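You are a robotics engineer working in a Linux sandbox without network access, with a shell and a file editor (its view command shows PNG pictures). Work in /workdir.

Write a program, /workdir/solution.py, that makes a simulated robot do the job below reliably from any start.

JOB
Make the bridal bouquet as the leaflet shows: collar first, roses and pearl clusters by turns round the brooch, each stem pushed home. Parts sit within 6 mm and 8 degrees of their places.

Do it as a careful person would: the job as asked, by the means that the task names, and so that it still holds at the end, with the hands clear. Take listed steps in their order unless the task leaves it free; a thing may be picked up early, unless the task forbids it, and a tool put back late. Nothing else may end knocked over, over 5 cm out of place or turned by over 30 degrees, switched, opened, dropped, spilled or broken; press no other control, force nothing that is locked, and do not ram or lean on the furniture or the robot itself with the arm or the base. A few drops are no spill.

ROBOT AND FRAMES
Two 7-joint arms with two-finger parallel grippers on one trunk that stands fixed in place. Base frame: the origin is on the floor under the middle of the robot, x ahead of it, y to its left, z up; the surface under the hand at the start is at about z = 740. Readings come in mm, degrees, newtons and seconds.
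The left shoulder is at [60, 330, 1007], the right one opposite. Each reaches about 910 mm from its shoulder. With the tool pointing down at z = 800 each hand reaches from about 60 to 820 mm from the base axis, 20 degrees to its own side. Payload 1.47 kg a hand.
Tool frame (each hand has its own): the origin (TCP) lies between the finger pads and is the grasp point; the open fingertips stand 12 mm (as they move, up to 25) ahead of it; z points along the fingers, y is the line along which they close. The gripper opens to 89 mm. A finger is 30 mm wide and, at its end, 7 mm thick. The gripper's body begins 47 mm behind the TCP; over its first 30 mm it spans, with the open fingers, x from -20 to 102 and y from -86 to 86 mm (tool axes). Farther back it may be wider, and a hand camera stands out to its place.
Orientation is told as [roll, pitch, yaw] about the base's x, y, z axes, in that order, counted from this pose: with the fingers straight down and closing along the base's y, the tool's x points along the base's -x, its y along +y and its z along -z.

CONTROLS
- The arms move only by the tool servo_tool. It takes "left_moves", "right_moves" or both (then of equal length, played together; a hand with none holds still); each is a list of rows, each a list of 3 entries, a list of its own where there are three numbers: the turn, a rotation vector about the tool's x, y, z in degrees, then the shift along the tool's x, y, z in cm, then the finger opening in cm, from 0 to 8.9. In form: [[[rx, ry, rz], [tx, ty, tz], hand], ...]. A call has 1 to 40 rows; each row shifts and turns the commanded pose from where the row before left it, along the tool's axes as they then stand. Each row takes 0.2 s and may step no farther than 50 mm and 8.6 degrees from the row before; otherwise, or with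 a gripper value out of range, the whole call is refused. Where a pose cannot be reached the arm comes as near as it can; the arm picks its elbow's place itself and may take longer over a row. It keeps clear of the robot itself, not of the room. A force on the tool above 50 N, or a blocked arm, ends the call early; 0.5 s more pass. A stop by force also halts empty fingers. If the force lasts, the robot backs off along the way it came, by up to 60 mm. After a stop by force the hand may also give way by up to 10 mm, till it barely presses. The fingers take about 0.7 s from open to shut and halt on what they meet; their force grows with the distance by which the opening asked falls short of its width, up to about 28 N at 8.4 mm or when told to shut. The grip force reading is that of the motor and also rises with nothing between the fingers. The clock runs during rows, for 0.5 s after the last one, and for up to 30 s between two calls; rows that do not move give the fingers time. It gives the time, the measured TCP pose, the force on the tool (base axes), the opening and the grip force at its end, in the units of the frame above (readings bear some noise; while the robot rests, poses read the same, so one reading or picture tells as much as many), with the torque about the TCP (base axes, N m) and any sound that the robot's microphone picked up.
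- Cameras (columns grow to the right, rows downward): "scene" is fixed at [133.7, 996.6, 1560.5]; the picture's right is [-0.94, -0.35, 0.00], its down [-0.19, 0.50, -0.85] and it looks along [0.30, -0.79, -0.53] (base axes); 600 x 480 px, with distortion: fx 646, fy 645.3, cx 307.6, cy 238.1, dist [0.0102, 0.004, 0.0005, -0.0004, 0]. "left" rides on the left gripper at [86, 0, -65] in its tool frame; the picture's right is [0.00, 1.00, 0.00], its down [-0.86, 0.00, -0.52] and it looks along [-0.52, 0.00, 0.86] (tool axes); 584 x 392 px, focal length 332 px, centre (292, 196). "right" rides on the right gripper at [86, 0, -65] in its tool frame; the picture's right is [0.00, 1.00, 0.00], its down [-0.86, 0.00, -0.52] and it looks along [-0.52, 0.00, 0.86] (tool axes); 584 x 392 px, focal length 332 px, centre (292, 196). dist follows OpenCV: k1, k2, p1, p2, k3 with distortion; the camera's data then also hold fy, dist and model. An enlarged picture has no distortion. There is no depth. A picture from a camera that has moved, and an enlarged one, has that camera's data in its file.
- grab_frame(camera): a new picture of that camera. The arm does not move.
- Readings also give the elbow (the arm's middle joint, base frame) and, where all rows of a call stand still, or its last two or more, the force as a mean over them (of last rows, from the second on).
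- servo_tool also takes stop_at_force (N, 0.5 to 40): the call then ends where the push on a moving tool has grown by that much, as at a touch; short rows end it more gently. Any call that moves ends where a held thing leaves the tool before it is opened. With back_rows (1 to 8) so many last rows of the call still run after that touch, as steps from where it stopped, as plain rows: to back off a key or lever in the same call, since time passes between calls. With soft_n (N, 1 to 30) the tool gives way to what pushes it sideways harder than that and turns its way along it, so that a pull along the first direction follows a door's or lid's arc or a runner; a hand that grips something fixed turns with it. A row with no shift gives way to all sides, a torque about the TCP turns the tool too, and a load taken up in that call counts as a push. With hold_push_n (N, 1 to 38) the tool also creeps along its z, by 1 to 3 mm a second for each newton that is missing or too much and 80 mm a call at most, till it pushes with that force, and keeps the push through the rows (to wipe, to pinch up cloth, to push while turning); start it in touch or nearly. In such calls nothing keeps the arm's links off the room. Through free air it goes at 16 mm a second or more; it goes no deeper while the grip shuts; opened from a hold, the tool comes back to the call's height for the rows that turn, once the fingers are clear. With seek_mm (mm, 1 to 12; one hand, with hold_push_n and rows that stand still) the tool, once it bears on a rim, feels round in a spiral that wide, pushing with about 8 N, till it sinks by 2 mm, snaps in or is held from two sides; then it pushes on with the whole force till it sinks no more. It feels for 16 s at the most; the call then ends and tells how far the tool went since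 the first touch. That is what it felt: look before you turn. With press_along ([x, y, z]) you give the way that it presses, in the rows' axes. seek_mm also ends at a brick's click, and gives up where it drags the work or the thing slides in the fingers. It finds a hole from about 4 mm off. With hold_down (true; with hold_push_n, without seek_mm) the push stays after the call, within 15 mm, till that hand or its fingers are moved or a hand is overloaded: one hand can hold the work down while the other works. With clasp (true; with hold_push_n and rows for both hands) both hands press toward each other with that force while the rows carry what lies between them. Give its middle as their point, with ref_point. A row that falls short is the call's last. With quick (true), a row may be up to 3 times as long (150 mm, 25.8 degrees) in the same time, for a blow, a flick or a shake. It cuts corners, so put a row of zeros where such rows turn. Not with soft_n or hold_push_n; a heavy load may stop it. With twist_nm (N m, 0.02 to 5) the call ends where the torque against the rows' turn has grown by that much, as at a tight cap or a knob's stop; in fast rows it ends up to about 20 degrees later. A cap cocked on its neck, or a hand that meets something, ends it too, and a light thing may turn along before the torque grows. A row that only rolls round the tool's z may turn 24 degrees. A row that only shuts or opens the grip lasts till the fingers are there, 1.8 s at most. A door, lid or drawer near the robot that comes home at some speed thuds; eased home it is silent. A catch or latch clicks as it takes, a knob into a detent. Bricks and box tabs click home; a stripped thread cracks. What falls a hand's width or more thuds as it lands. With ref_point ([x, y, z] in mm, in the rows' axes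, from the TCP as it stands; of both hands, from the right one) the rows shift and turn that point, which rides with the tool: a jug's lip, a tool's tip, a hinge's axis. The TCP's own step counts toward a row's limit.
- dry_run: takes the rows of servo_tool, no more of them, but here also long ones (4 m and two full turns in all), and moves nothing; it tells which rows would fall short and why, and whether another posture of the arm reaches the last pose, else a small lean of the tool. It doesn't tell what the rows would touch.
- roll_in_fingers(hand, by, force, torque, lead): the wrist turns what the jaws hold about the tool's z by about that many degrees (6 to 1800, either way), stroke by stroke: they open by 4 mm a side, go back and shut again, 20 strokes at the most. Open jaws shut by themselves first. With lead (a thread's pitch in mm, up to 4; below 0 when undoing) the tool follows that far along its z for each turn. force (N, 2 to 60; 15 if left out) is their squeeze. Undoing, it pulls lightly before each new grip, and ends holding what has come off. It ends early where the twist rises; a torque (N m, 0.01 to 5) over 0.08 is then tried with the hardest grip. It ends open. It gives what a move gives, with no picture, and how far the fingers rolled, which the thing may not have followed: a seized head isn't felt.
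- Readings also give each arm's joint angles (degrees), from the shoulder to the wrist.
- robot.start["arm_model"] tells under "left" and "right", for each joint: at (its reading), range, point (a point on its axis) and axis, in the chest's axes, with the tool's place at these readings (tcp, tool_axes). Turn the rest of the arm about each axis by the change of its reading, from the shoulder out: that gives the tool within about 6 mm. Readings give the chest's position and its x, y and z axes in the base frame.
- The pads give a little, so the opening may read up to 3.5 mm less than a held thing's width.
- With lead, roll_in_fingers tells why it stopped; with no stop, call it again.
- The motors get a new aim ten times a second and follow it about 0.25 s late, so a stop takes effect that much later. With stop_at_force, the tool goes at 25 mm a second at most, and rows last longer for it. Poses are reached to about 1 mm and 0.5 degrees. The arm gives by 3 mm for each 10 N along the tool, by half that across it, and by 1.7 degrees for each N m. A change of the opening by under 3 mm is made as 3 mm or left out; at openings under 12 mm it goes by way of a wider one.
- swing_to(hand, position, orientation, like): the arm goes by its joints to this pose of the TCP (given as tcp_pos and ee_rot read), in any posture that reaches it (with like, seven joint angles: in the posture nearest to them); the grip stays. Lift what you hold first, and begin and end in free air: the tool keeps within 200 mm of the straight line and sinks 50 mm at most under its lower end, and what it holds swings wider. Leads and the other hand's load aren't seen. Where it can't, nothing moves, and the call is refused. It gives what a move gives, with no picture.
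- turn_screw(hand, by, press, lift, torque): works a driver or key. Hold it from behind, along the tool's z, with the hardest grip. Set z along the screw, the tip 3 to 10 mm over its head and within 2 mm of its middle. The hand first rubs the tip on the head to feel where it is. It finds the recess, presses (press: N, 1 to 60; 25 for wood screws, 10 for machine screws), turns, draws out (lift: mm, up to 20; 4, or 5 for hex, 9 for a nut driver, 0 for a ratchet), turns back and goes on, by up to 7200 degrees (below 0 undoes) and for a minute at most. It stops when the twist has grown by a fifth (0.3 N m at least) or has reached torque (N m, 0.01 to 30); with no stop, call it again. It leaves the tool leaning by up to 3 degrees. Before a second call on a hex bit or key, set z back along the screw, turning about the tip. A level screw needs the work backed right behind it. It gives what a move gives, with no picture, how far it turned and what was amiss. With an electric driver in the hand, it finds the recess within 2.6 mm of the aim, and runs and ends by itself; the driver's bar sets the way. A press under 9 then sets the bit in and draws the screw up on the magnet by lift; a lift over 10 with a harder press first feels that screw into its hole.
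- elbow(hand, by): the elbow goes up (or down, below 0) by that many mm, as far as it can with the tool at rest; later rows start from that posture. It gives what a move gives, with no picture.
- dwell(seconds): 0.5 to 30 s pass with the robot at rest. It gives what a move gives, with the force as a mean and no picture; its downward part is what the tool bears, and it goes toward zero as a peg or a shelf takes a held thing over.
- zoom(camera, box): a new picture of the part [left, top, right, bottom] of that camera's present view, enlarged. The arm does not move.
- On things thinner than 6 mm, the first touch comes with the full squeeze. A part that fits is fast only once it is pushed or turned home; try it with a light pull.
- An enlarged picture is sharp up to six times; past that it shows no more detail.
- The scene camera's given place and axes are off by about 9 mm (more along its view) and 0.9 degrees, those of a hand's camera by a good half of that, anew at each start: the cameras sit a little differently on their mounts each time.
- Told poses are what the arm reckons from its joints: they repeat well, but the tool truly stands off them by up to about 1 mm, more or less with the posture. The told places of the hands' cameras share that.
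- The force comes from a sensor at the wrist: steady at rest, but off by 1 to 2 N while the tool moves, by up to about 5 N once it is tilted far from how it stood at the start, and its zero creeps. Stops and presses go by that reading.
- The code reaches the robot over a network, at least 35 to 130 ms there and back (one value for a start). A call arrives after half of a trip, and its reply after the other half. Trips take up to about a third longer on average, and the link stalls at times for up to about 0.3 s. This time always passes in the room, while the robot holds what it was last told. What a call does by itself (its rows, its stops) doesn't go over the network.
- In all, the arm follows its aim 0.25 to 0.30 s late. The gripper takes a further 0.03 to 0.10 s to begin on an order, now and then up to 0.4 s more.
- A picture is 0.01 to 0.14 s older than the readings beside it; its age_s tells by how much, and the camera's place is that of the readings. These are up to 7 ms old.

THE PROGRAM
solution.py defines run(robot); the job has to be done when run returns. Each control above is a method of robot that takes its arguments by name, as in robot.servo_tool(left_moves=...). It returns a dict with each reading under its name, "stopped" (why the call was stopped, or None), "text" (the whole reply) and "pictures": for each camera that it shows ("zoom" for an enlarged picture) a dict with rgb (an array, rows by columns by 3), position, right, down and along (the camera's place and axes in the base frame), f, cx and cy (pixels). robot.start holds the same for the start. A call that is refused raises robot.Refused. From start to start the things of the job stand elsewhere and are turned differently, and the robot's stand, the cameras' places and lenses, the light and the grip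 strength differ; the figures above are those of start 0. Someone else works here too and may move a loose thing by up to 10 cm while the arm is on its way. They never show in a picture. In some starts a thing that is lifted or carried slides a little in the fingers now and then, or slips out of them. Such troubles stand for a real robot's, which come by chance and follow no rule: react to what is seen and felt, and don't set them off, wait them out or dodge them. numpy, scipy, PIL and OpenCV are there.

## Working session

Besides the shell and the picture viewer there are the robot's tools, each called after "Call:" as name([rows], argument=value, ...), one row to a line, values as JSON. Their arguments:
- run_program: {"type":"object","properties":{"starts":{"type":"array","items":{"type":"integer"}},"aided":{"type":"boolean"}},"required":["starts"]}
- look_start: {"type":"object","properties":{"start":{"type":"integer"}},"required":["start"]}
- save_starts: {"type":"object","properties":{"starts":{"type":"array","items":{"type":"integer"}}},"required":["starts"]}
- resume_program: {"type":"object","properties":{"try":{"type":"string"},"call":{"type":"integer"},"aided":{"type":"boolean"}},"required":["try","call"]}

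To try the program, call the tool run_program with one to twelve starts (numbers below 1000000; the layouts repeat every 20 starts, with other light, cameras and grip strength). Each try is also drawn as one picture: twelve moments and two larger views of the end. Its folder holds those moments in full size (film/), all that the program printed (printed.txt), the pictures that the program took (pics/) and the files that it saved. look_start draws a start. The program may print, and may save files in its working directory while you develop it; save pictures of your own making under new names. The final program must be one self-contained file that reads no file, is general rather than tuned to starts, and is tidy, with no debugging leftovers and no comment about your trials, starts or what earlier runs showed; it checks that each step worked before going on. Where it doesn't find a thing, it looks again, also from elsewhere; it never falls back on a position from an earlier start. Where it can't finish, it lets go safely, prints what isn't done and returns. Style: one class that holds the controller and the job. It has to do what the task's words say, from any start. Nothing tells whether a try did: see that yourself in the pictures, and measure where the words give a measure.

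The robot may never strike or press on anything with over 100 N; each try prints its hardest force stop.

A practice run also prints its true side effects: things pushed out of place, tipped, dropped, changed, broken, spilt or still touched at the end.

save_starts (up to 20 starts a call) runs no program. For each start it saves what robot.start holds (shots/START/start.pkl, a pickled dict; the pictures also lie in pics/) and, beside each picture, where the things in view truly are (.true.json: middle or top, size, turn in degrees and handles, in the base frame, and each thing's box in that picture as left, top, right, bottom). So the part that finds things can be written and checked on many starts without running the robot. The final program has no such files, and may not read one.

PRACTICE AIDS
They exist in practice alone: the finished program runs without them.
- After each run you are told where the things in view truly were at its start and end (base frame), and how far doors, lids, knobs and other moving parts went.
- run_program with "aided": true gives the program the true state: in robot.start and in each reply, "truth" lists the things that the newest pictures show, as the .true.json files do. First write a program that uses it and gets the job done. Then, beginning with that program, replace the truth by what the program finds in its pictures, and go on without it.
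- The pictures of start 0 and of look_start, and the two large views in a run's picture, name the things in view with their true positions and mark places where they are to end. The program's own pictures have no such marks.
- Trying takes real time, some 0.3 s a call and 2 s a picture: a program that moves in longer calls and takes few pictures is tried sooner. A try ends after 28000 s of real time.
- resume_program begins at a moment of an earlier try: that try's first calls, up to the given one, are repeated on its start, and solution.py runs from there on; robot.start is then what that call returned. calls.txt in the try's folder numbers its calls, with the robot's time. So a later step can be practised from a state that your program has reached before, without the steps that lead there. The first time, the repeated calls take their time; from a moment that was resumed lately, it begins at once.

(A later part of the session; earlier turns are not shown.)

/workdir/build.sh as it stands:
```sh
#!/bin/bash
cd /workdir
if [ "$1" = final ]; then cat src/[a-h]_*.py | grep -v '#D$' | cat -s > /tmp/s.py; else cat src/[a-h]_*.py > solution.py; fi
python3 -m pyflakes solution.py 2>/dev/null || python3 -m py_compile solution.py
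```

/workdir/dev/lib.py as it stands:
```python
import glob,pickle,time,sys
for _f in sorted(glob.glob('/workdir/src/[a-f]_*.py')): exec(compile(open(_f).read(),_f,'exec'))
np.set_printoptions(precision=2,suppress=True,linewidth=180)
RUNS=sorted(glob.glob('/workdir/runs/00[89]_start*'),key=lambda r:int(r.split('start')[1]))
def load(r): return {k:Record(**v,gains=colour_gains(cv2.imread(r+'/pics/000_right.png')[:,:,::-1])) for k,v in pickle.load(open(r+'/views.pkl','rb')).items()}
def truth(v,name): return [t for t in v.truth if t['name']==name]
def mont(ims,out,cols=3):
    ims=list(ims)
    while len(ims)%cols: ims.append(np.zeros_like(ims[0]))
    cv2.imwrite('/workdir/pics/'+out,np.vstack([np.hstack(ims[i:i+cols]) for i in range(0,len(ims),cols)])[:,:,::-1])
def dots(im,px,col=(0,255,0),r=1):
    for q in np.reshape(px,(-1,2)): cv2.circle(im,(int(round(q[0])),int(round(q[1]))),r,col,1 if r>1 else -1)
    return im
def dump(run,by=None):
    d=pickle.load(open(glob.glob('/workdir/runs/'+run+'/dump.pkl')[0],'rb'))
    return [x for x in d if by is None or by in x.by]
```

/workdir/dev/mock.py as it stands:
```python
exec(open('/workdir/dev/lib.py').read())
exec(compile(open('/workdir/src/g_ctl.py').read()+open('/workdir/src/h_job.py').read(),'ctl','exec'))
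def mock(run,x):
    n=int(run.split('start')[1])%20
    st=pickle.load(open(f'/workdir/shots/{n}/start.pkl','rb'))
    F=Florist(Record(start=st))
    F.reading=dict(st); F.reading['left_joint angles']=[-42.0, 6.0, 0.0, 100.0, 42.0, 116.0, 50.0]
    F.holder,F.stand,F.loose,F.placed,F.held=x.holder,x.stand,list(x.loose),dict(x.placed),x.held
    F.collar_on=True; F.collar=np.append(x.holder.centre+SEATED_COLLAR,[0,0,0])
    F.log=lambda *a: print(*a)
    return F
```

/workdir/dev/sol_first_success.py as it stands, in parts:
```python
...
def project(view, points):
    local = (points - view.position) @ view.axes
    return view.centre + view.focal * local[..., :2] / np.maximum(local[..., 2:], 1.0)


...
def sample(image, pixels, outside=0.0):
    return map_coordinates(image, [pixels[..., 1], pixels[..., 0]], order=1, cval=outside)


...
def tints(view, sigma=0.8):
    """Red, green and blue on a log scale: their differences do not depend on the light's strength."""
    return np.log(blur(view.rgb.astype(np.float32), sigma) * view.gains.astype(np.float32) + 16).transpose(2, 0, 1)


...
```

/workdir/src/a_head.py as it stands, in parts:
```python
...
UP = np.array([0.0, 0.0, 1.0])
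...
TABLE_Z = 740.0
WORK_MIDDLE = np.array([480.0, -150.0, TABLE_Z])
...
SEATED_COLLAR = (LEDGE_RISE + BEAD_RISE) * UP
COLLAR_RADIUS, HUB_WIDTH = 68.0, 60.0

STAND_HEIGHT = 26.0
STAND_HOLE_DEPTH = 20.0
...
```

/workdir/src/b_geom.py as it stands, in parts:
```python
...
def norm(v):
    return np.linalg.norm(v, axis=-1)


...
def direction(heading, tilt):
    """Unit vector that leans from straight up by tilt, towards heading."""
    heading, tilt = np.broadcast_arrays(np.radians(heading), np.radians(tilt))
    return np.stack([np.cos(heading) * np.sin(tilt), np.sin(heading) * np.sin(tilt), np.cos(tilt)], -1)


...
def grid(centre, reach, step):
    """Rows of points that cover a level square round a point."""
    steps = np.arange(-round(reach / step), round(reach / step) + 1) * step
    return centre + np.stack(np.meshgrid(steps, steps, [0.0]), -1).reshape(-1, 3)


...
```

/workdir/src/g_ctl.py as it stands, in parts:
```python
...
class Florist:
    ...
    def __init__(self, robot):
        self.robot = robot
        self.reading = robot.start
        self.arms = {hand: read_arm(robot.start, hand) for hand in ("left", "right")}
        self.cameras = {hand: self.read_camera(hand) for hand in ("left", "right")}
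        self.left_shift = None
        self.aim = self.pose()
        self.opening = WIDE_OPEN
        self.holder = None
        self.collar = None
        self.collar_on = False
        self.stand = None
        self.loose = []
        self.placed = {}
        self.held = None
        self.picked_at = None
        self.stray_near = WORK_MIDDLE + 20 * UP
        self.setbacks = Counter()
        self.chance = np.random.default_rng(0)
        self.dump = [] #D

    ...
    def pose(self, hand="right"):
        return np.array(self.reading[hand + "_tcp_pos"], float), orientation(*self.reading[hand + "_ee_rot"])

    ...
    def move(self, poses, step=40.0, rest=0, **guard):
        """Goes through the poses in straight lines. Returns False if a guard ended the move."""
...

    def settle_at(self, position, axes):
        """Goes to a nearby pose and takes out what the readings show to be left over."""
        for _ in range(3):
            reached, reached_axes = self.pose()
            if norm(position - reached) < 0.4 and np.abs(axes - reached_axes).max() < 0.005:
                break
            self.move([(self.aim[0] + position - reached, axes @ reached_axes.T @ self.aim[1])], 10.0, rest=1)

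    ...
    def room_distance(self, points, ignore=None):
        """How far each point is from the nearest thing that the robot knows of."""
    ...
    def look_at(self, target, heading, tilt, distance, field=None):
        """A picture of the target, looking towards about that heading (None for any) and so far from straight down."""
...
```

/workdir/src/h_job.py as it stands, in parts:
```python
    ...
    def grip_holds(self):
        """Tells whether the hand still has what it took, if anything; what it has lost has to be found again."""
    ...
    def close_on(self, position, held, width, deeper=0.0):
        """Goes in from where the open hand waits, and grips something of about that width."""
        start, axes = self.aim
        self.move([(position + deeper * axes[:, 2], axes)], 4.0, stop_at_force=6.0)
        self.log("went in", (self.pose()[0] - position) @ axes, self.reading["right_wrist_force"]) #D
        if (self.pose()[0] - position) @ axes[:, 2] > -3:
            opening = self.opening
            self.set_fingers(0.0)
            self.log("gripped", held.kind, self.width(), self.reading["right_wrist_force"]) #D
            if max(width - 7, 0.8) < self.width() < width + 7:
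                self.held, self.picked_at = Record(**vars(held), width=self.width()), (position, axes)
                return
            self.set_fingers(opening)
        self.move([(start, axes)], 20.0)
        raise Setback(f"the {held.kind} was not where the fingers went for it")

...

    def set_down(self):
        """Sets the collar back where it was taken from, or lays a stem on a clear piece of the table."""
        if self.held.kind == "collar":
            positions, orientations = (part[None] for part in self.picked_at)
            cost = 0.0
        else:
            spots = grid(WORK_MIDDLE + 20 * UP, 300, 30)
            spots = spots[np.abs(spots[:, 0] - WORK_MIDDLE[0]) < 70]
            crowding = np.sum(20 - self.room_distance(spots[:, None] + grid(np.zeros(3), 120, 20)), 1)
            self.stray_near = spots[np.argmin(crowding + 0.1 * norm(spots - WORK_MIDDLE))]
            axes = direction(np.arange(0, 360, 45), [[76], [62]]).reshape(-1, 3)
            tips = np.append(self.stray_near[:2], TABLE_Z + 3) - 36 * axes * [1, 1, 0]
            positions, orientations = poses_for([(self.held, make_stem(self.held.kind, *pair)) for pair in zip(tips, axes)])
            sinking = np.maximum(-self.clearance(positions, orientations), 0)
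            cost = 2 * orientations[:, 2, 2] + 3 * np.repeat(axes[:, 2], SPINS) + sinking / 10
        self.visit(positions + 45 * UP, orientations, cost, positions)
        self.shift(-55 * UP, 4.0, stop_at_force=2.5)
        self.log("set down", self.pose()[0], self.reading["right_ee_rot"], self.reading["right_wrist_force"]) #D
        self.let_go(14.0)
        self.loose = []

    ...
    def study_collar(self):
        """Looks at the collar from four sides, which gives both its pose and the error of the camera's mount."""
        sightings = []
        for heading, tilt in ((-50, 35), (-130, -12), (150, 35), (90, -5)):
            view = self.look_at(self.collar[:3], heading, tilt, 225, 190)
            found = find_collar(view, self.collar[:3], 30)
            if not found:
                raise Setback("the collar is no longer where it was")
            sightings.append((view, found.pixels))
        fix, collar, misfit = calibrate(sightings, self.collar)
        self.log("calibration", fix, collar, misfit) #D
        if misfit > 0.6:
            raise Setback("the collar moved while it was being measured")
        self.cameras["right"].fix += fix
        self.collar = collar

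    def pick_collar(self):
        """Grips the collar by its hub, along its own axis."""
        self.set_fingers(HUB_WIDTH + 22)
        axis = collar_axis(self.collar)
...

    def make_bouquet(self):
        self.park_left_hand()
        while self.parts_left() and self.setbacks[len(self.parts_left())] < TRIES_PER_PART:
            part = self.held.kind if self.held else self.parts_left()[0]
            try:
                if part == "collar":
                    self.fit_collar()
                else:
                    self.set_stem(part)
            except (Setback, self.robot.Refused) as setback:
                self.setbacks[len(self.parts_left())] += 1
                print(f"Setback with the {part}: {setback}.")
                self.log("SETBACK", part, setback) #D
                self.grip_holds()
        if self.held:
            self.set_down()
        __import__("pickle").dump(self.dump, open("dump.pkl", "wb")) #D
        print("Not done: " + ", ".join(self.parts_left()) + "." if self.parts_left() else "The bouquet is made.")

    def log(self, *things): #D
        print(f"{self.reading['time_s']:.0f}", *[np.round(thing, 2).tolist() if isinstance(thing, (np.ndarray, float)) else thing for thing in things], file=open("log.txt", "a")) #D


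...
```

```bash
cd /workdir && python3 - <<'E'
p='src/g_ctl.py'; s=open(p).read()
s=s.replace('''                self.aim = self.pose()
                if guard and stopped''','''                self.aim = self.pose()
                if not guard: self.log("TEXT", self.reading["text"][:600], self.reading["right_joint angles"]) #D
                if guard and stopped''')
s=s.replace('''        self.stray_near = WORK''','''        self.pad_near = None
        self.stray_near = WORK''')
open(p,'w').write(s)
p='src/h_job.py'; s=open(p).read()
s=s.replace('''        self.move([(position + deeper * axes[:, 2], axes)], 4.0, stop_at_force=6.0)
''','''        if self.move([(position + deeper * axes[:, 2], axes)], 4.0, stop_at_force=6.0) and not deeper:
            self.settle_at(position, axes, 1.0)
''')
s=s.replace('''            spots = grid(WORK_MIDDLE + 20 * UP, 300, 30)
            spots = spots[np.abs(spots[:, 0] - WORK_MIDDLE[0]) < 70]
            crowding = np.sum(20 - self.room_distance(spots[:, None] + grid(np.zeros(3), 120, 20)), 1)
            self.stray_near = spots[np.argmin(crowding + 0.1 * norm(spots - WORK_MIDDLE))]
''','''            self.stray_near = self.clear_spot()
''')
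s=s.replace('''    def set_down(self):''','''    def clear_spot(self):
        """A point just over the table that is far from all things, the collar's pad included."""
        spots = np.array([[x, y, TABLE_Z + 20] for x in range(400, 641, 30) for y in range(-580, 151, 30)])
        around = spots[:, None] + grid(np.zeros(3), 100, 20)
        room = np.minimum(self.room_distance(around), norm(around - self.pad_near) - PAD_REACH)
        return spots[np.argmin(-np.clip(room, -20, 20).sum(1) + 0.5 * norm(spots - WORK_MIDDLE))]

    def set_down(self):''')
s=s.replace('''        self.collar = collar

''','''        self.collar = collar
        if self.pad_near is None:
            self.pad_near = collar[:3]

''')
open(p,'w').write(s)
p='src/g_ctl.py'; s=open(p).read()
s=s.replace('''    def settle_at(self, position, axes):''','''    def settle_at(self, position, axes, within=0.4):''')
s=s.replace('''< 0.4 and np.abs(axes - reached_axes).max() < 0.005:''','''< within and np.abs(axes - reached_axes).max() < within / 80:''')
open(p,'w').write(s)
p='src/a_head.py'; s=open(p).read()
s=s.replace('''COLLAR_RADIUS, HUB_WIDTH = 68.0, 60.0
''','''COLLAR_RADIUS, HUB_WIDTH = 68.0, 60.0
PAD_REACH = 130.0
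''')
open(p,'w').write(s)
E
./build.sh
cat > dev/t14.py <<'E'
exec(open('/workdir/dev/mock.py').read())
import json
for n,pad,col in ((0,[568,-367],[513,-366]),(7,[471,-413],[460,-385]),(14,[445,-438],[407,-495]),(15,[362,-327],[361,-371])):
    r=f'015_start{n}'
    D=dump(r)
    x=[x for x in D if x.by[-1]=='pick_stem'][0]
    F=mock(r,x); F.pad_near=np.array([*col,762.])
    s=F.clear_spot(); print(n,s,'pad',pad,norm(s[:2]-pad),'holder',F.holder.centre)
E
python3 dev/t14.py
python3 - <<'E'
import json,glob
for n in range(20):
    f=glob.glob(f'/workdir/shots/{n}/pics/*scene.true.json')[0]
    T=json.load(open(f)); T=T if isinstance(T,list) else T.get('things',T)
    d={t['name']:t for t in T}
    g=lambda k:(d[k].get('middle') or d[k].get('top')) if k in d else None
    print(n,g('collar stand'),d.get('collar stand',{}).get('size'),g('pearl collar'),g('bouquet holder'),g('stem stand'),g('bouquet leaflet'))
E
```

```text
0 [ 400. -100.  760.] pad [568, -367] 315.45681162403196 holder [565.36 -83.31 823.19]
7 [ 640. -580.  760.] pad [471, -413] 237.59208741033444 holder [ 490.28 -204.82  822.75]
14 [ 400. -250.  760.] pad [445, -438] 193.31063085097003 holder [ 531.14 -231.47  822.39]
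15 [ 610. -400.  760.] pad [362, -327] 258.5207922005501 holder [ 475.74 -131.06  822.83]
0 None [160.0, 160.0, 10.0] None None None None
1 None [160.0, 160.0, 10.0] None None None None
2 None [160.0, 160.0, 10.0] None None None None
3 None [160.0, 160.0, 10.0] None None None None
4 None [160.0, 160.0, 10.0] None None None None
5 None [160.0, 160.0, 10.0] None None None None
6 None [160.0, 160.0, 10.0] None None None None
7 None [160.0, 160.0, 10.0] None None None None
8 None None None None None None
9 None [160.0, 160.0, 10.0] None None None None
10 None [160.0, 160.0, 10.0] None None None None
11 None [160.0, 160.0, 10.0] None None None None
12 None [160.0, 160.0, 10.0] None None None None
13 None [160.0, 160.0, 10.0] None None None None
14 None [160.0, 160.0, 10.0] None None None None
15 None [160.0, 160.0, 10.0] None None None None
16 None [160.0, 160.0, 10.0] None None None None
17 None [160.0, 160.0, 10.0] None None None None
18 None [160.0, 160.0, 10.0] None None None None
19 None [160.0, 160.0, 10.0] None None None None
```

```bash
cd /workdir && python3 - <<'E'
import json,glob
for n in range(20):
    f=glob.glob(f'/workdir/shots/{n}/pics/*scene.true.json')[0]
    T=json.load(open(f)); T=T if isinstance(T,list) else T.get('things',T)
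    if n==0: print(T[0])
    d={t['name']:t for t in T}
    g=lambda k:[int(v) for v in [w for kk,w in d[k].items() if isinstance(w,list) and len(w)==3][0]] if k in d else None
    print(n,'pad',g('collar stand'),'collar',g('pearl collar'),'holder',g('bouquet holder'),'stand',g('stem stand'),'leaf',g('bouquet leaflet'))
E
```

```text
{'name': 'bouquet holder', 'centre': [565.0, -83.0, 799.0], 'size': [110.0, 110.0, 118.0], 'yaw': -168.0, 'tilt': 0, 'foot_top_z': [740.0, 858.0], 'box': [275, 219, 326, 283]}
0 pad [568, -367, 745] collar [513, -366, 761] holder [565, -83, 799] stand [495, 165, 753] leaf [778, 141, 873]
1 pad [512, -373, 745] collar [524, -471, 758] holder [514, -160, 799] stand [445, 65, 753] leaf [799, 56, 873]
2 pad [454, -399, 745] collar [410, -468, 761] holder [509, -136, 799] stand [447, 77, 753] leaf None
3 pad [459, -493, 745] collar [425, -515, 761] holder [527, -262, 799] stand [460, -24, 753] leaf [794, 39, 873]
4 pad [458, -347, 745] collar [438, -403, 761] holder [418, -116, 799] stand [397, 87, 753] leaf [704, 105, 873]
5 pad [513, -504, 745] collar [547, -477, 761] holder [493, -194, 799] stand [495, 15, 753] leaf None
6 pad [542, -309, 745] collar [489, -367, 761] holder [598, -107, 799] stand [565, 131, 753] leaf None
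7 pad [471, -413, 745] collar [460, -385, 761] holder [490, -205, 799] stand [495, 65, 753] leaf [827, 135, 873]
8 pad None collar [537, -473, 761] holder [529, -215, 799] stand [545, 65, 753] leaf None
9 pad [363, -270, 745] collar [319, -260, 761] holder [375, -50, 799] stand [406, 181, 753] leaf [691, 189, 873]
10 pad [441, -327, 745] collar [421, -395, 761] holder [473, -84, 799] stand [447, 129, 753] leaf [776, 197, 873]
11 pad [411, -299, 745] collar [377, -384, 759] holder [466, -107, 799] stand [397, 148, 753] leaf None
12 pad [450, -381, 745] collar [421, -306, 761] holder [460, -78, 799] stand [395, 115, 753] leaf [709, 106, 873]
13 pad [428, -411, 745] collar [374, -497, 759] holder [384, -161, 799] stand [395, 65, 753] leaf [720, 145, 873]
14 pad [445, -438, 745] collar [407, -495, 761] holder [531, -232, 799] stand [445, 15, 753] leaf None
15 pad [362, -327, 745] collar [361, -371, 761] holder [476, -131, 799] stand [395, 165, 753] leaf [727, 115, 873]
16 pad [574, -419, 745] collar [590, -512, 758] holder [570, -154, 799] stand [546, 74, 753] leaf None
17 pad [557, -305, 745] collar [503, -290, 761] holder [522, -45, 799] stand [497, 157, 753] leaf None
18 pad [544, -240, 745] collar [517, -313, 761] holder [487, -56, 799] stand [499, 184, 753] leaf None
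19 pad [553, -307, 745] collar [503, -381, 761] holder [500, -133, 799] stand [495, 165, 753] leaf None
```

View /workdir/runs/016_start0/film/05_132s.png

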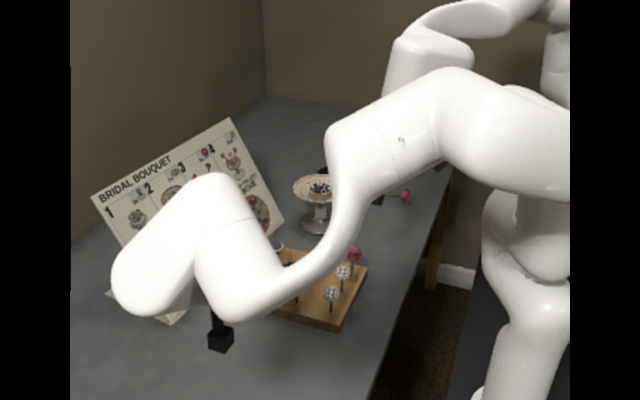

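```bash
cd /workdir && cat > dev/t15.py <<'E'
exec(open('/workdir/dev/lib.py').read())
ims=[]
for r in ('016_start0','016_start7','016_start14','016_start15','014_start4','015_start16'):
    x=[x for x in dump(r) if 'search_collar' in x.by][0]
    v=x.view
    l=tints(v,2)[1]; l=l-np.median(l)
    ims+= [v.rgb, cv2.applyColorMap(np.clip((l+1.5)*100,0,255).astype(np.uint8),cv2.COLORMAP_JET)[:,:,::-1]*((l>-0.7)[...,None]).astype(np.uint8)]
    print(r,np.percentile(l,[1,5,10,15,25,75,95]))
mont([cv2.resize(i,None,fx=.7,fy=.7) for i in ims],'m.png',4)
E
python3 dev/t15.py
```

```text
016_start0 [-1.33 -1.11 -1.03 -0.89 -0.47  0.16  0.32]
016_start7 [-1.36 -1.04 -0.82 -0.77 -0.27  0.14  0.34]
016_start14 [-1.45 -1.06 -0.92 -0.82 -0.29  0.14  0.29]
016_start15 [-1.43 -0.99 -0.74 -0.58 -0.18  0.16  0.38]
014_start4 [-1.51 -0.89 -0.76 -0.6  -0.16  0.2   0.32]
015_start16 [-1.3  -1.06 -1.01 -0.93 -0.68  0.23  0.36]
```

View /workdir/pics/m.png

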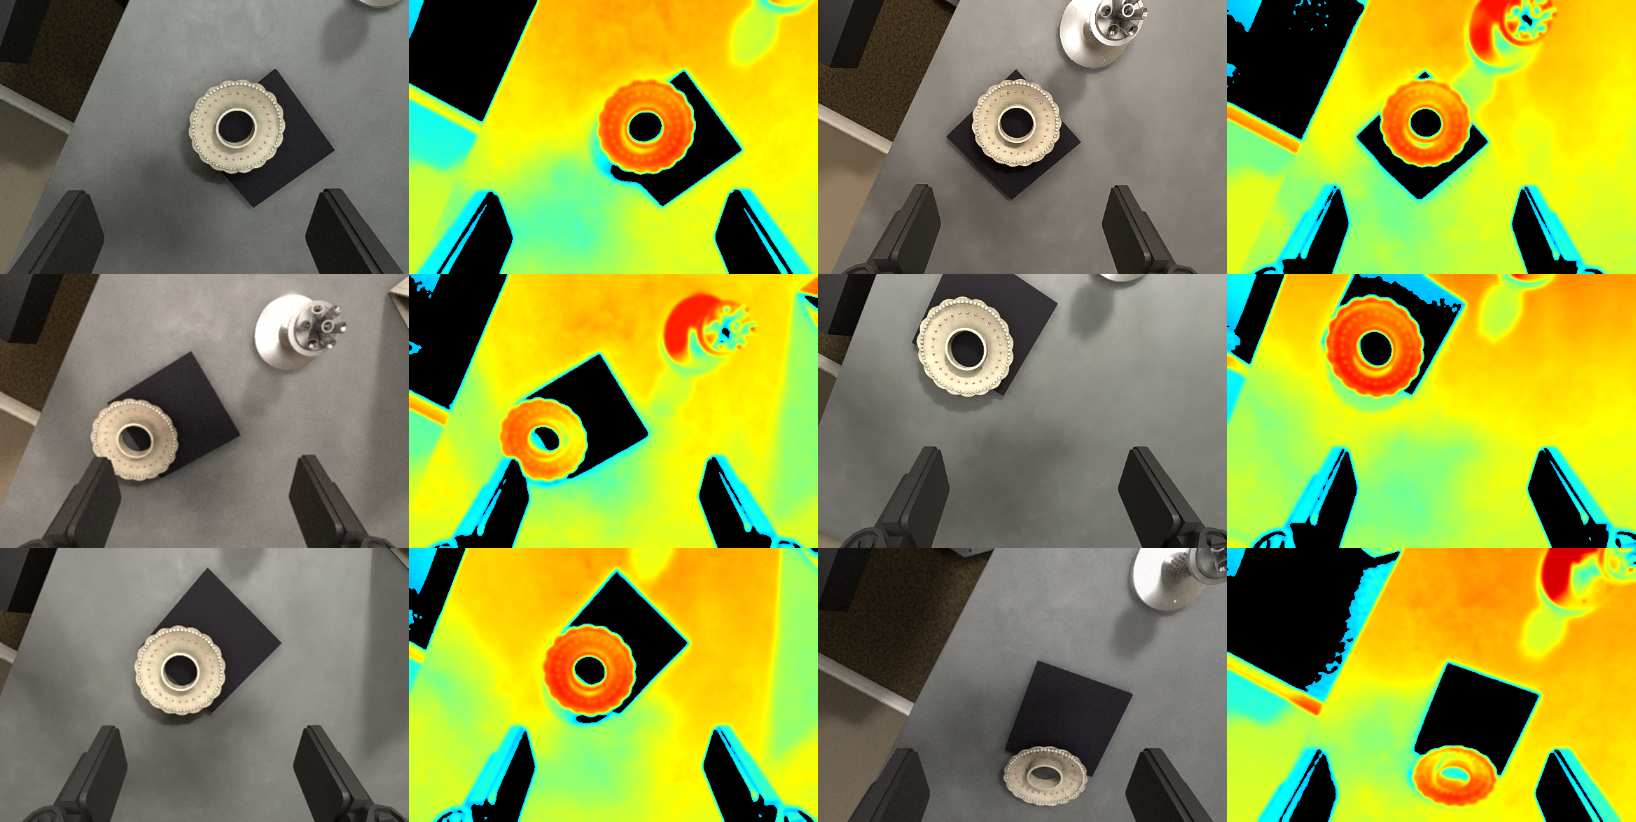

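```bash
cd /workdir && python3 - <<'E'
p='src/h_job.py'; s=open(p).read()
a=s.index('    def clear_spot(self):'); b=s.index('    def set_down(self):')
s=s[:a]+'''    def clear_spot(self):
        """A point just over bare table, to the right of the holder and no nearer to the edge than the stand."""
        middle = np.array([self.stand.centre[0] + 90, self.holder.centre[1] - 260, TABLE_Z + 20])
        view = self.look_at(middle, None, 10, 400)
        light = tints(view, 2)[1]
        spots, around = grid(middle, 105, 15), grid(np.zeros(3), 100, 10)
        places = spots[:, None] + around
        taken = sample(light - np.median(light), project(view, places - 20 * UP), -1.0) < -0.55
        taken |= self.room_distance(places) < 19
        return spots[np.argmin(taken @ np.exp(-(norm(around) / 70) ** 2) + 0.02 * norm(spots - WORK_MIDDLE))]

'''+s[b:]
s=s.replace('''        if self.pad_near is None:
            self.pad_near = collar[:3]
''','')
s=s.replace('''            axes = direction(np.arange(0, 360, 45), [[76]''','''            self.log("spot", self.stray_near) #D
            axes = direction(np.arange(0, 360, 45), [[76]''')
s=s.replace('''        if self.held:
            self.set_down()
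        __import''','''        self.withdraw()
        __import''')
s=s.replace('''    def make_bouquet(self):''','''    def withdraw(self):
        """Sets down whatever is still in the hand and lifts the hand well clear of the work."""
        for _ in range(3):
            try:
                if self.grip_holds() and self.held:
                    self.set_down()
                self.look_at(WORK_MIDDLE, None, 15, 420)
                return
            except (Setback, self.robot.Refused) as setback:
                print(f"Setback while withdrawing: {setback}.")

    def make_bouquet(self):''')
open(p,'w').write(s)
p='src/g_ctl.py'; s=open(p).read()
s=s.replace('''        self.pad_near = None
''','')
open(p,'w').write(s)
p='src/a_head.py'; s=open(p).read()
s=s.replace('''PAD_REACH = 130.0
''','')
open(p,'w').write(s)
E
./build.sh
```

```text
(no output)
```

Call:
run_program(starts=[1,2,3,5,6,8,9,20])

```text
start 1: the program ran to its end; ended at 534 s after 397 calls; force stops 0; side effects: none; picture: runs/017_start1/film.png
truly, at the start (base frame, mm): bouquet holder middle [514.0, -160.0, 799.0], turned -37.0 degrees; pearl collar middle [524.0, -471.0, 758.0], turned 26.0 degrees; satin rose middle [444.0, 129.0, 788.0], turned -90.0 degrees; pearl cluster middle [369.0, 65.0, 791.0], turned -90.0 degrees; satin rose middle [444.0, -1.0, 788.0], turned -90.0 degrees; pearl cluster middle [444.0, 66.0, 791.0], turned -90.0 degrees; satin rose middle [370.0, -1.0, 788.0], turned -90.0 degrees; pearl cluster middle [369.0, 130.0, 791.0], turned -90.0 degrees; diamond brooch middle [522.0, 64.0, 797.0], turned -90.0 degrees; stem stand middle [445.0, 65.0, 753.0], turned -90.0 degrees; collar stand middle [512.0, -373.0, 745.0], turned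 -65.0 degrees; bouquet leaflet middle [799.0, 56.0, 873.0], turned -103.0 degrees
truly, at the end (base frame, mm): bouquet holder middle [514.0, -160.0, 799.0], turned -37.0 degrees; pearl collar middle [515.0, -160.0, 839.0], turned 73.0 degrees; satin rose middle [546.0, -147.0, 867.0], turned -59.0 degrees; pearl cluster middle [518.0, -124.0, 870.0], turned -40.0 degrees; satin rose middle [485.0, -139.0, 867.0], turned 11.0 degrees; pearl cluster middle [543.0, -183.0, 870.0], turned 137.0 degrees; satin rose middle [509.0, -195.0, 867.0], turned 72.0 degrees; pearl cluster middle [479.0, -174.0, 870.0], turned 96.0 degrees; diamond brooch middle [513.0, -160.0, 890.0], turned -61.0 degrees; stem stand middle [444.0, 66.0, 753.0], turned -90.0 degrees; collar stand middle [512.0, -373.0, 745.0], turned -65.0 degrees; bouquet leaflet middle [799.0, 56.0, 873.0], turned -103.0 degrees
Setback with the pearl cluster: the pearl cluster slid in the fingers.
Setback with the pearl cluster: the pearl cluster slid in the fingers.
Setback with the pearl cluster: the pearl cluster slid in the fingers.
Setback with the pearl cluster: the pearl cluster slid in the fingers.
The bouquet is made.

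start 2: the program ran to its end; ended at 467 s after 355 calls; force stops 0; side effects: none; picture: runs/017_start2/film.png
truly, at the start (base frame, mm): bouquet holder middle [509.0, -136.0, 799.0], turned 169.0 degrees; pearl collar middle [410.0, -468.0, 761.0], turned 110.0 degrees; satin rose middle [434.0, 141.0, 788.0], turned -79.0 degrees; pearl cluster middle [373.0, 62.0, 791.0], turned -79.0 degrees; satin rose middle [458.0, 13.0, 788.0], turned -79.0 degrees; pearl cluster middle [446.0, 78.0, 791.0], turned -79.0 degrees; satin rose middle [386.0, -1.0, 788.0], turned -79.0 degrees; pearl cluster middle [360.0, 127.0, 791.0], turned -79.0 degrees; diamond brooch middle [523.0, 91.0, 797.0], turned -79.0 degrees; stem stand middle [447.0, 77.0, 753.0], turned -79.0 degrees; collar stand middle [454.0, -399.0, 745.0], turned -92.0 degrees
truly, at the end (base frame, mm): bouquet holder middle [509.0, -136.0, 799.0], turned 169.0 degrees; pearl collar middle [510.0, -136.0, 839.0], turned 170.0 degrees; satin rose middle [475.0, -130.0, 867.0], turned -156.0 degrees; pearl cluster middle [498.0, -101.0, 870.0], turned 148.0 degrees; satin rose middle [532.0, -110.0, 867.0], turned -27.0 degrees; pearl cluster middle [485.0, -164.0, 870.0], turned 88.0 degrees; satin rose middle [521.0, -170.0, 867.0], turned 104.0 degrees; pearl cluster middle [546.0, -143.0, 870.0], turned -107.0 degrees; diamond brooch middle [511.0, -137.0, 889.0], turned -86.0 degrees; stem stand middle [447.0, 78.0, 753.0], turned -79.0 degrees; bouquet leaflet middle [763.0, 109.0, 873.0], turned -104.0 degrees; collar stand middle [454.0, -399.0, 745.0], turned -92.0 degrees
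Setback with the brooch: the brooch was not where the fingers went for it.
The bouquet is made.

start 3: the program ran to its end; ended at 400 s after 324 calls; force stops 0; side effects: none; picture: runs/017_start3/film.png
truly, at the start (base frame, mm): bouquet holder middle [527.0, -262.0, 799.0], turned -131.0 degrees; pearl collar middle [425.0, -515.0, 761.0], turned 164.0 degrees; satin rose middle [493.0, 31.0, 788.0], turned -122.0 degrees; pearl cluster middle [396.0, 16.0, 791.0], turned -122.0 degrees; satin rose middle [425.0, -79.0, 788.0], turned -122.0 degrees; pearl cluster middle [459.0, -23.0, 791.0], turned -122.0 degrees; satin rose middle [361.0, -41.0, 788.0], turned -122.0 degrees; pearl cluster middle [430.0, 71.0, 791.0], turned -122.0 degrees; diamond brooch middle [525.0, -66.0, 797.0], turned -122.0 degrees; stem stand middle [460.0, -24.0, 753.0], turned -122.0 degrees; bouquet leaflet middle [794.0, 39.0, 873.0], turned -109.0 degrees; collar stand middle [459.0, -493.0, 745.0], turned -89.0 degrees
truly, at the end (base frame, mm): bouquet holder middle [527.0, -262.0, 799.0], turned -131.0 degrees; pearl collar middle [528.0, -262.0, 839.0], turned -166.0 degrees; satin rose middle [493.0, -255.0, 868.0], turned 146.0 degrees; pearl cluster middle [503.0, -290.0, 870.0], turned 9.0 degrees; satin rose middle [538.0, -295.0, 868.0], turned 87.0 degrees; pearl cluster middle [515.0, -227.0, 870.0], turned 127.0 degrees; satin rose middle [550.0, -236.0, 867.0], turned -59.0 degrees; pearl cluster middle [594.0, -615.0, 757.0], turned -173.0 degrees; diamond brooch middle [525.0, -66.0, 797.0], turned -122.0 degrees; stem stand middle [460.0, -24.0, 753.0], turned -122.0 degrees; bouquet leaflet middle [794.0, 39.0, 873.0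], turned -109.0 degrees
Setback with the pearl cluster: no way leads to the pose that is needed.
Setback with the pearl cluster: no way leads to the pose that is needed.
Setback with the pearl cluster: no way leads to the pose that is needed.
Setback with the pearl cluster: no way leads to the pose that is needed.
Setback with the pearl cluster: no way leads to the pose that is needed.
Setback with the pearl cluster: no way leads to the pose that is needed.
Setback with the pearl cluster: no way leads to the pose that is needed.
Setback with the pearl cluster: no way leads to the pose that is needed.
Not done: pearl cluster, brooch.

start 5: the program ran to its end; ended at 244 s after 212 calls; force stops 0; side effects: none; picture: runs/017_start5/film.png
truly, at the start (base frame, mm): bouquet holder middle [493.0, -194.0, 799.0], turned 83.0 degrees; pearl collar middle [547.0, -477.0, 761.0], turned 131.0 degrees; satin rose middle [494.0, 79.0, 788.0], turned -90.0 degrees; pearl cluster middle [419.0, 15.0, 791.0], turned -90.0 degrees; satin rose middle [494.0, -51.0, 788.0], turned -90.0 degrees; pearl cluster middle [494.0, 16.0, 791.0], turned -90.0 degrees; satin rose middle [420.0, -51.0, 788.0], turned -90.0 degrees; pearl cluster middle [419.0, 80.0, 791.0], turned -90.0 degrees; diamond brooch middle [572.0, 14.0, 797.0], turned -90.0 degrees; stem stand middle [495.0, 15.0, 753.0], turned -90.0 degrees; collar stand middle [513.0, -504.0, 745.0], turned -98.0 degrees
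truly, at the end (base frame, mm): bouquet holder middle [494.0, -194.0, 799.0], turned 83.0 degrees; pearl collar middle [494.0, -194.0, 839.0], turned 177.0 degrees; satin rose middle [727.0, -574.0, 752.0], turned -158.0 degrees; pearl cluster middle [419.0, 15.0, 791.0], turned -90.0 degrees; satin rose middle [466.0, -173.0, 868.0], turned -18.0 degrees; pearl cluster middle [493.0, 16.0, 791.0], turned -90.0 degrees; satin rose middle [490.0, -228.0, 868.0], turned 67.0 degrees; pearl cluster middle [418.0, 80.0, 791.0], turned -90.0 degrees; diamond brooch middle [572.0, 14.0, 797.0], turned -90.0 degrees; stem stand middle [495.0, 15.0, 753.0], turned -90.0 degrees; collar stand middle [513.0, -504.0, 745.0], turned -98.0 degrees
Setback with the rose: no way leads to the pose that is needed.
Setback with the rose: no way leads to the pose that is needed.
Setback with the rose: no way leads to the pose that is needed.
Setback with the rose: no way leads to the pose that is needed.
Setback with the rose: no way leads to the pose that is needed.
Setback with the rose: no way leads to the pose that is needed.
Setback with the rose: no way leads to the pose that is needed.
Setback with the rose: no way leads to the pose that is needed.
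Not done: rose, pearl cluster, pearl cluster, pearl cluster, brooch.

start 6: the program ran to its end; ended at 281 s after 231 calls; force stops 0; side effects: none; picture: runs/017_start6/film.png
truly, at the start (base frame, mm): bouquet holder middle [598.0, -107.0, 799.0], turned -114.0 degrees; pearl collar middle [489.0, -367.0, 761.0], turned 171.0 degrees; satin rose middle [571.0, 196.0, 788.0], turned -97.0 degrees; pearl cluster middle [489.0, 139.0, 791.0], turned -96.0 degrees; satin rose middle [556.0, 66.0, 788.0], turned -96.0 degrees; pearl cluster middle [564.0, 132.0, 791.0], turned -97.0 degrees; satin rose middle [482.0, 74.0, 788.0], turned -96.0 degrees; pearl cluster middle [496.0, 205.0, 791.0], turned -97.0 degrees; diamond brooch middle [641.0, 122.0, 797.0], turned -97.0 degrees; stem stand middle [565.0, 131.0, 753.0], turned -96.0 degrees; collar stand middle [542.0, -309.0, 745.0], turned -108.0 degrees
truly, at the end (base frame, mm): bouquet holder middle [598.0, -107.0, 799.0], turned -114.0 degrees; pearl collar middle [599.0, -108.0, 839.0], turned -144.0 degrees; satin rose middle [652.0, -396.0, 752.0], turned -172.0 degrees; pearl cluster middle [489.0, 139.0, 791.0], turned -96.0 degrees; satin rose middle [578.0, -79.0, 867.0], turned -179.0 degrees; pearl cluster middle [564.0, 132.0, 791.0], turned -97.0 degrees; satin rose middle [584.0, -139.0, 867.0], turned 67.0 degrees; pearl cluster middle [496.0, 205.0, 791.0], turned -97.0 degrees; diamond brooch middle [641.0, 121.0, 797.0], turned -97.0 degrees; collar stand middle [542.0, -309.0, 745.0], turned -108.0 degrees; stem stand middle [565.0, 131.0, 753.0], turned -96.0 degrees
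Setback with the rose: the rose is no longer where it was.
Setback with the rose: no way leads to the pose that is needed.
Setback with the rose: no way leads to the pose that is needed.
Setback with the rose: no way leads to the pose that is needed.
Setback with the rose: no way leads to the pose that is needed.
Setback with the rose: no way leads to the pose that is needed.
Setback with the rose: no way leads to the pose that is needed.
Setback with the rose: no way leads to the pose that is needed.
Not done: rose, pearl cluster, pearl cluster, pearl cluster, brooch.

start 8: the program ran to its end; ended at 988 s after 613 calls; force stops 0; side effects: bq stem6 on the floor; picture: runs/017_start8/film.png
truly, at the start (base frame, mm): bouquet holder middle [529.0, -215.0, 799.0], turned -104.0 degrees; pearl collar middle [537.0, -473.0, 761.0], turned 125.0 degrees; satin rose middle [544.0, 129.0, 788.0], turned -90.0 degrees; pearl cluster middle [469.0, 65.0, 791.0], turned -90.0 degrees; satin rose middle [544.0, -1.0, 788.0], turned -90.0 degrees; pearl cluster middle [544.0, 66.0, 791.0], turned -90.0 degrees; satin rose middle [470.0, -1.0, 788.0], turned -90.0 degrees; pearl cluster middle [469.0, 130.0, 791.0], turned -90.0 degrees; diamond brooch middle [622.0, 64.0, 797.0], turned -90.0 degrees; stem stand middle [545.0, 65.0, 753.0], turned -90.0 degrees
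truly, at the end (base frame, mm): bouquet holder middle [530.0, -215.0, 799.0], turned -104.0 degrees; pearl collar middle [530.0, -215.0, 839.0], turned -176.0 degrees; satin rose middle [496.0, -225.0, 867.0], turned 143.0 degrees; pearl cluster middle [503.0, -190.0, 870.0], turned -176.0 degrees; satin rose middle [555.0, -240.0, 867.0], turned 90.0 degrees; pearl cluster middle [521.0, -251.0, 870.0], turned 79.0 degrees; satin rose middle [538.0, -181.0, 867.0], turned 161.0 degrees; pearl cluster middle [565.0, -206.0, 870.0], turned -92.0 degrees; diamond brooch middle [523.0, -186.0, 11.0], turned 7.0 degrees; collar stand middle [588.0, -402.0, 745.0], turned -108.0 degrees; stem stand middle [556.0, 70.0, 753.0], turned -89.0 degrees
Setback with the brooch: the brooch was not where the fingers went for it.
Setback with the brooch: the brooch was not where the fingers went for it.
Setback with the brooch: the brooch was not where the fingers went for it.
Setback with the brooch: the brooch was not where the fingers went for it.
Setback with the brooch: the brooch was not where the fingers went for it.
Setback with the brooch: the brooch was not where the fingers went for it.
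Setback with the brooch: stopped in row 12 (right hand): the held thing left the tool; the commanded pose is now the measured one.
Setback with the brooch: no brooch is to be seen.
Not done: brooch.

start 9: the program ran to its end; ended at 311 s after 212 calls; force stops 0; side effects: none; picture: runs/017_start9/film.png
truly, at the start (base frame, mm): bouquet holder middle [375.0, -50.0, 799.0], turned -4.0 degrees; pearl collar middle [319.0, -260.0, 761.0], turned 56.0 degrees; satin rose middle [425.0, 242.0, 788.0], turned -109.0 degrees; pearl cluster middle [333.0, 205.0, 791.0], turned -109.0 degrees; satin rose middle [384.0, 120.0, 788.0], turned -109.0 degrees; pearl cluster middle [405.0, 182.0, 791.0], turned -109.0 degrees; satin rose middle [312.0, 144.0, 788.0], turned -109.0 degrees; pearl cluster middle [355.0, 268.0, 791.0], turned -109.0 degrees; diamond brooch middle [478.0, 156.0, 797.0], turned -109.0 degrees; stem stand middle [406.0, 181.0, 753.0], turned -109.0 degrees; bouquet leaflet middle [691.0, 189.0, 873.0], turned -88.0 degrees; collar stand middle [363.0, -270.0, 745.0], turned -69.0 degrees
truly, at the end (base frame, mm): bouquet holder middle [375.0, -50.0, 799.0], turned -4.0 degrees; pearl collar middle [319.0, -260.0, 761.0], turned 56.0 degrees; satin rose middle [425.0, 242.0, 788.0], turned -109.0 degrees; pearl cluster middle [333.0, 205.0, 791.0], turned -109.0 degrees; satin rose middle [384.0, 120.0, 788.0], turned -109.0 degrees; pearl cluster middle [405.0, 182.0, 791.0], turned -109.0 degrees; satin rose middle [312.0, 144.0, 788.0], turned -109.0 degrees; pearl cluster middle [355.0, 268.0, 791.0], turned -109.0 degrees; diamond brooch middle [478.0, 156.0, 797.0], turned -109.0 degrees; collar stand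 middle [363.0, -270.0, 745.0], turned -69.0 degrees; stem stand middle [406.0, 181.0, 753.0], turned -109.0 degrees; bouquet leaflet middle [691.0, 189.0, 873.0], turned -88.0 degrees
Setback with the collar: no way leads to the pose that is needed.
Setback with the collar: no way leads to the pose that is needed.
Setback with the collar: no way leads to the pose that is needed.
Setback with the collar: no way leads to the pose that is needed.
Setback with the collar: no way leads to the pose that is needed.
Setback with the collar: no way leads to the pose that is needed.
Setback with the collar: no way leads to the pose that is needed.
Setback with the collar: no way leads to the pose that is needed.
Not done: collar, rose, rose, rose, pearl cluster, pearl cluster, pearl cluster, brooch.

start 20: the program ran to its end; ended at 744 s after 564 calls; force stops 0; side effects: none; picture: runs/017_start20/film.png
truly, at the start (base frame, mm): bouquet holder middle [565.0, -83.0, 799.0], turned -168.0 degrees; pearl collar middle [513.0, -366.0, 761.0], turned 55.0 degrees; satin rose middle [494.0, 230.0, 788.0], turned -90.0 degrees; pearl cluster middle [419.0, 165.0, 791.0], turned -90.0 degrees; satin rose middle [533.0, 64.0, 766.0], turned -42.0 degrees; pearl cluster middle [494.0, 166.0, 791.0], turned -90.0 degrees; satin rose middle [419.0, 99.0, 788.0], turned -90.0 degrees; pearl cluster middle [419.0, 231.0, 791.0], turned -90.0 degrees; diamond brooch middle [572.0, 164.0, 797.0], turned -90.0 degrees; stem stand middle [495.0, 165.0, 753.0], turned -90.0 degrees; bouquet leaflet middle [778.0, 141.0, 873.0], turned -98.0 degrees
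truly, at the end (base frame, mm): bouquet holder middle [565.0, -83.0, 799.0], turned -168.0 degrees; pearl collar middle [566.0, -82.0, 839.0], turned 105.0 degrees; satin rose middle [576.0, -49.0, 868.0], turned 162.0 degrees; pearl cluster middle [541.0, -55.0, 870.0], turned -12.0 degrees; satin rose middle [589.0, -108.0, 867.0], turned 60.0 degrees; pearl cluster middle [554.0, -118.0, 870.0], turned 89.0 degrees; satin rose middle [531.0, -91.0, 867.0], turned -162.0 degrees; pearl cluster middle [601.0, -75.0, 870.0], turned -75.0 degrees; diamond brooch middle [568.0, -83.0, 889.0], turned -93.0 degrees; stem stand middle [495.0, 167.0, 753.0], turned -90.0 degrees; collar stand middle [568.0, -367.0, 745.0], turned -110.0 degrees; bouquet leaflet middle [778.0, 141.0, 873.0], turned -98.0 degrees
Setback with the collar: stopped in row 5 (right hand): the held thing left the tool; the commanded pose is now the measured one.
Setback with the rose: the rose slid in the fingers.
Setback with the rose: the rose slid in the fingers.
Setback with the rose: the rose slid in the fingers.
Setback with the brooch: the brooch was not where the fingers went for it.
Setback with the brooch: stopped in row 3 (right hand): the held thing left the tool; the commanded pose is now the measured one.
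The bouquet is made.
```

```bash
cd /workdir && for n in 3 5 6; do echo == $n; grep -v '  stem' runs/017_start$n/log.txt | grep -B14 -m2 SETBACK | cut -c1-200; tail -5 runs/017_start$n/log.txt| cut -c1-200; done; echo == 9; head -12 runs/017_start9/log.txt | cut -c1-200
```

```text
== 3
306 held stem 0 1 1 [-3.81, -5.51, 89.81] [-1.58, 0.61, 18.11] [-1.12, 0.89, -6.26] 1.18 0.55
317 socket 4 0.22 [-30.8, 4.6, 142.0] [-25.1, -21.5, 14.3, 147.9, 46.6, 43.9, -6.1]
317 mouths [0.2, -0.15, -0.13] 0.65
320 slide check [-0.74, -0.44, -0.02]
323 stem touch True 0.27 [0.1, 0.1, 0.0]
325 stem pressed -0.63 [3.13, -0.5, 0.45] [-3.5, -4.2, 10.1]
333 holder [527.28, -260.92, 823.4] -10.99 0.48 [0.44, 0.14, 0.0]
335   check 0 {5: 0.69, 1: 0.66, 3: 0.81, 2: 0.59, 4: 0.56}
335 pick options pearl cluster [429.23, 73.04, 818.0] 34.0 2249 0.13
344 grip [0.0, 0.0, 11.0] [-0.0, -0.0, 1.0] 0.13 [0.2, -0.1, -59.6]
344 before grip 0.62 [0.0, 0.0, 0.0]
348 went in [0.45, 0.13, -0.2] [0.1, 0.3, 0.1]
350 gripped pearl cluster 34.9 [-0.1, -0.3, 0.5]
357 held stem 0 1 1 [3.0, -2.95, 88.44] [5.25, 0.56, 16.56] [-1.13, 0.89, -6.26] 0.93 0.54
357 SETBACK pearl cluster no way leads to the pose that is needed
360 held stem 0 1 1 [2.94, -2.85, 88.56] [5.43, 0.62, 16.68] [-1.1, 0.89, -6.23] 0.26 0.54
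360 SETBACK pearl cluster no way leads to the pose that is needed
375 SETBACK pearl cluster no way leads to the pose that is needed
378 held stem 0 1 1 [2.79, -2.79, 88.87] [5.15, 0.61, 16.99] [-0.98, 0.88, -6.14] 0.19 0.54
378 SETBACK pearl cluster no way leads to the pose that is needed
383 spot [609.23, -625.92, 760.0]
390 set down [611.2, -577.6, 782.6] [-39.5, -48.2, -40.5] [0.1, 0.2, -0.2]
== 5
157 held stem 0 1 1 [2.27, 1.14, 88.69] [2.21, 0.05, 15.7] [-0.23, 0.35, -3.26] 0.78 0.54
160 socket 2 0.02 [-32.7, -17.8, 26.4] [55.1, -12.4, -9.5, 139.7, -47.1, 58.3, -127.7]
160 mouths [0.34, -0.18, 0.61] 0.59
162 slide check [-0.12, -0.1, -0.39]
166 stem touch True 0.08 [-0.5, 0.6, 0.9]
167 stem pressed 0.07 [0.75, 0.76, 0.18] [-5.5, 2.4, 8.2]
177 holder [492.87, -194.4, 822.93] 22.77 0.59 [0.57, -0.27, 0.0]
179   check 0 {4: 0.78, 2: 0.6}
179 pick options rose [493.0, 78.5, 819.0] 38.0 887 0.04
187 grip [0.0, 0.0, 11.0] [-0.0, -0.0, 1.0] 0.05 [-0.1, -0.2, -59.8]
187 before grip 0.78 [0.0, 1.5, 0.0]
192 went in [-0.14, -0.55, -0.0] [-0.1, -0.2, 0.1]
193 gripped rose 38.1 [-0.2, 0.0, 0.1]
199 held stem 0 1 1 [-6.09, 1.08, 88.75] [-6.91, 0.07, 15.76] [-0.2, 0.34, -3.2] 1.15 0.54
199 SETBACK rose no way leads to the pose that is needed
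202 held stem 0 1 1 [-5.75, 1.08, 89.18] [-6.59, 0.16, 16.19] [-0.13, 0.34, -3.16] 0.46 0.54
202 SETBACK rose no way leads to the pose that is needed
216 SETBACK rose no way leads to the pose that is needed
219 held stem 0 1 1 [-6.03, 0.97, 88.83] [-6.91, 0.06, 15.84] [0.03, 0.34, -3.11] 0.12 0.54
219 SETBACK rose no way leads to the pose that is needed
224 spot [673.0, -559.4, 760.0]
236 set down [642.6, -602.1, 780.7] [-61.1, -17.9, 125.7] [0.0, -0.6, 0.4]
== 6
146 before grip 0.89 [1.0, -1.0, 0.0]
150 went in [0.09, 0.22, -0.16] [-0.1, -0.6, -0.3]
152 gripped rose 37.2 [-0.1, -0.5, -0.2]
163 held stem 0 1 1 [22.08, -0.23, 88.29] [7.36, -0.08, 16.79] [-4.54, -1.15, 4.83] 1.23 0.55
167 socket 4 0.01 [12.4, 22.0, -93.0] [15.1, 0.7, -5.8, 126.8, 29.9, 38.8, -96.6]
167 mouths [-0.58, 0.23, -0.13] 0.66
171 slide check [-0.38, -0.26, 0.27]
175 stem touch True -0.16 [1.6, -1.1, 0.7]
176 stem pressed -0.26 [1.53, -0.42, -0.15] [-4.2, -6.7, 8.4]
182 holder [598.29, -107.29, 823.28] 6.27 0.51 [0.02, -0.18, 0.0]
184   check 0 {2: 0.72, 4: 0.61}
184 pick options rose [570.04, 196.28, 819.0] 38.0 282 0.13
196 grip [0.0, 0.0, 11.0] [0.59, -0.0, 0.81] 0.17 [0.0, -35.8, 90.2]
196 before grip 0.13 [0.0, 0.0, 0.0]
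196 SETBACK rose the rose is no longer where it was
218 pick options rose [569.97, 196.26, 819.0] 38.0 288 0.13
225 grip [0.0, 0.0, 11.0] [0.4, -0.21, 0.89] 0.54 [13.2, -23.3, -45.1]
225 before grip 0.96 [0.0, 0.5, 0.0]
230 went in [-0.67, 0.44, 0.13] [1.2, 0.7, 0.0]
231 gripped rose 38.4 [1.1, 0.8, 0.1]
239 held stem 0 1 1 [33.52, -13.22, 81.77] [4.97, -0.08, 15.88] [-4.6, -1.14, 4.8] 0.83 0.57
239 SETBACK rose no way leads to the pose that is needed
253 SETBACK rose no way leads to the pose that is needed
256 held stem 0 1 1 [33.58, -12.9, 81.55] [5.07, 0.08, 15.61] [-4.75, -1.14, 4.73] 0.19 0.57
256 SETBACK rose no way leads to the pose that is needed
266 spot [655.47, -397.29, 760.0]
273 set down [651.2, -444.0, 770.5] [-11.9, 50.3, -112.1] [1.3, -1.8, 0.5]
== 9
8 holder [372.76, -52.27, 823.3] -4.22 0.5 [0.76, -1.27, 0.0]
42 calibration [3.66, 1.33, 1.91, 0.07, -0.03, 0.23] [318.47, -259.86, 762.51, 0.2, 0.12, 4.36] 0.22
45 SETBACK collar no way leads to the pose that is needed
49 holder [375.07, -49.18, 823.3] -4.71 0.54 [2.31, 3.09, 0.0]
81 calibration [0.3, 0.07, -0.09, 0.03, -0.11, 0.2] [318.35, -260.02, 762.3, 0.22, 0.19, 4.13] 0.27
82 SETBACK collar no way leads to the pose that is needed
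86 holder [375.44, -49.0, 823.3] -4.9 0.53 [0.37, 0.18, 0.0]
117 calibration [0.46, 0.38, 0.06, 0.08, -0.07, 0.04] [318.46, -259.88, 762.36, 0.13, 0.16, 4.07] 0.13
120 SETBACK collar no way leads to the pose that is needed
124 holder [375.03, -49.56, 823.3] -4.91 0.54 [-0.41, -0.56, 0.0]
156 calibration [0.06, 0.38, 0.18, 0.08, -0.04, 0.02] [318.45, -260.01, 762.16, 0.16, 0.15, 4.05] 0.14
157 SETBACK collar no way leads to the pose that is needed
```

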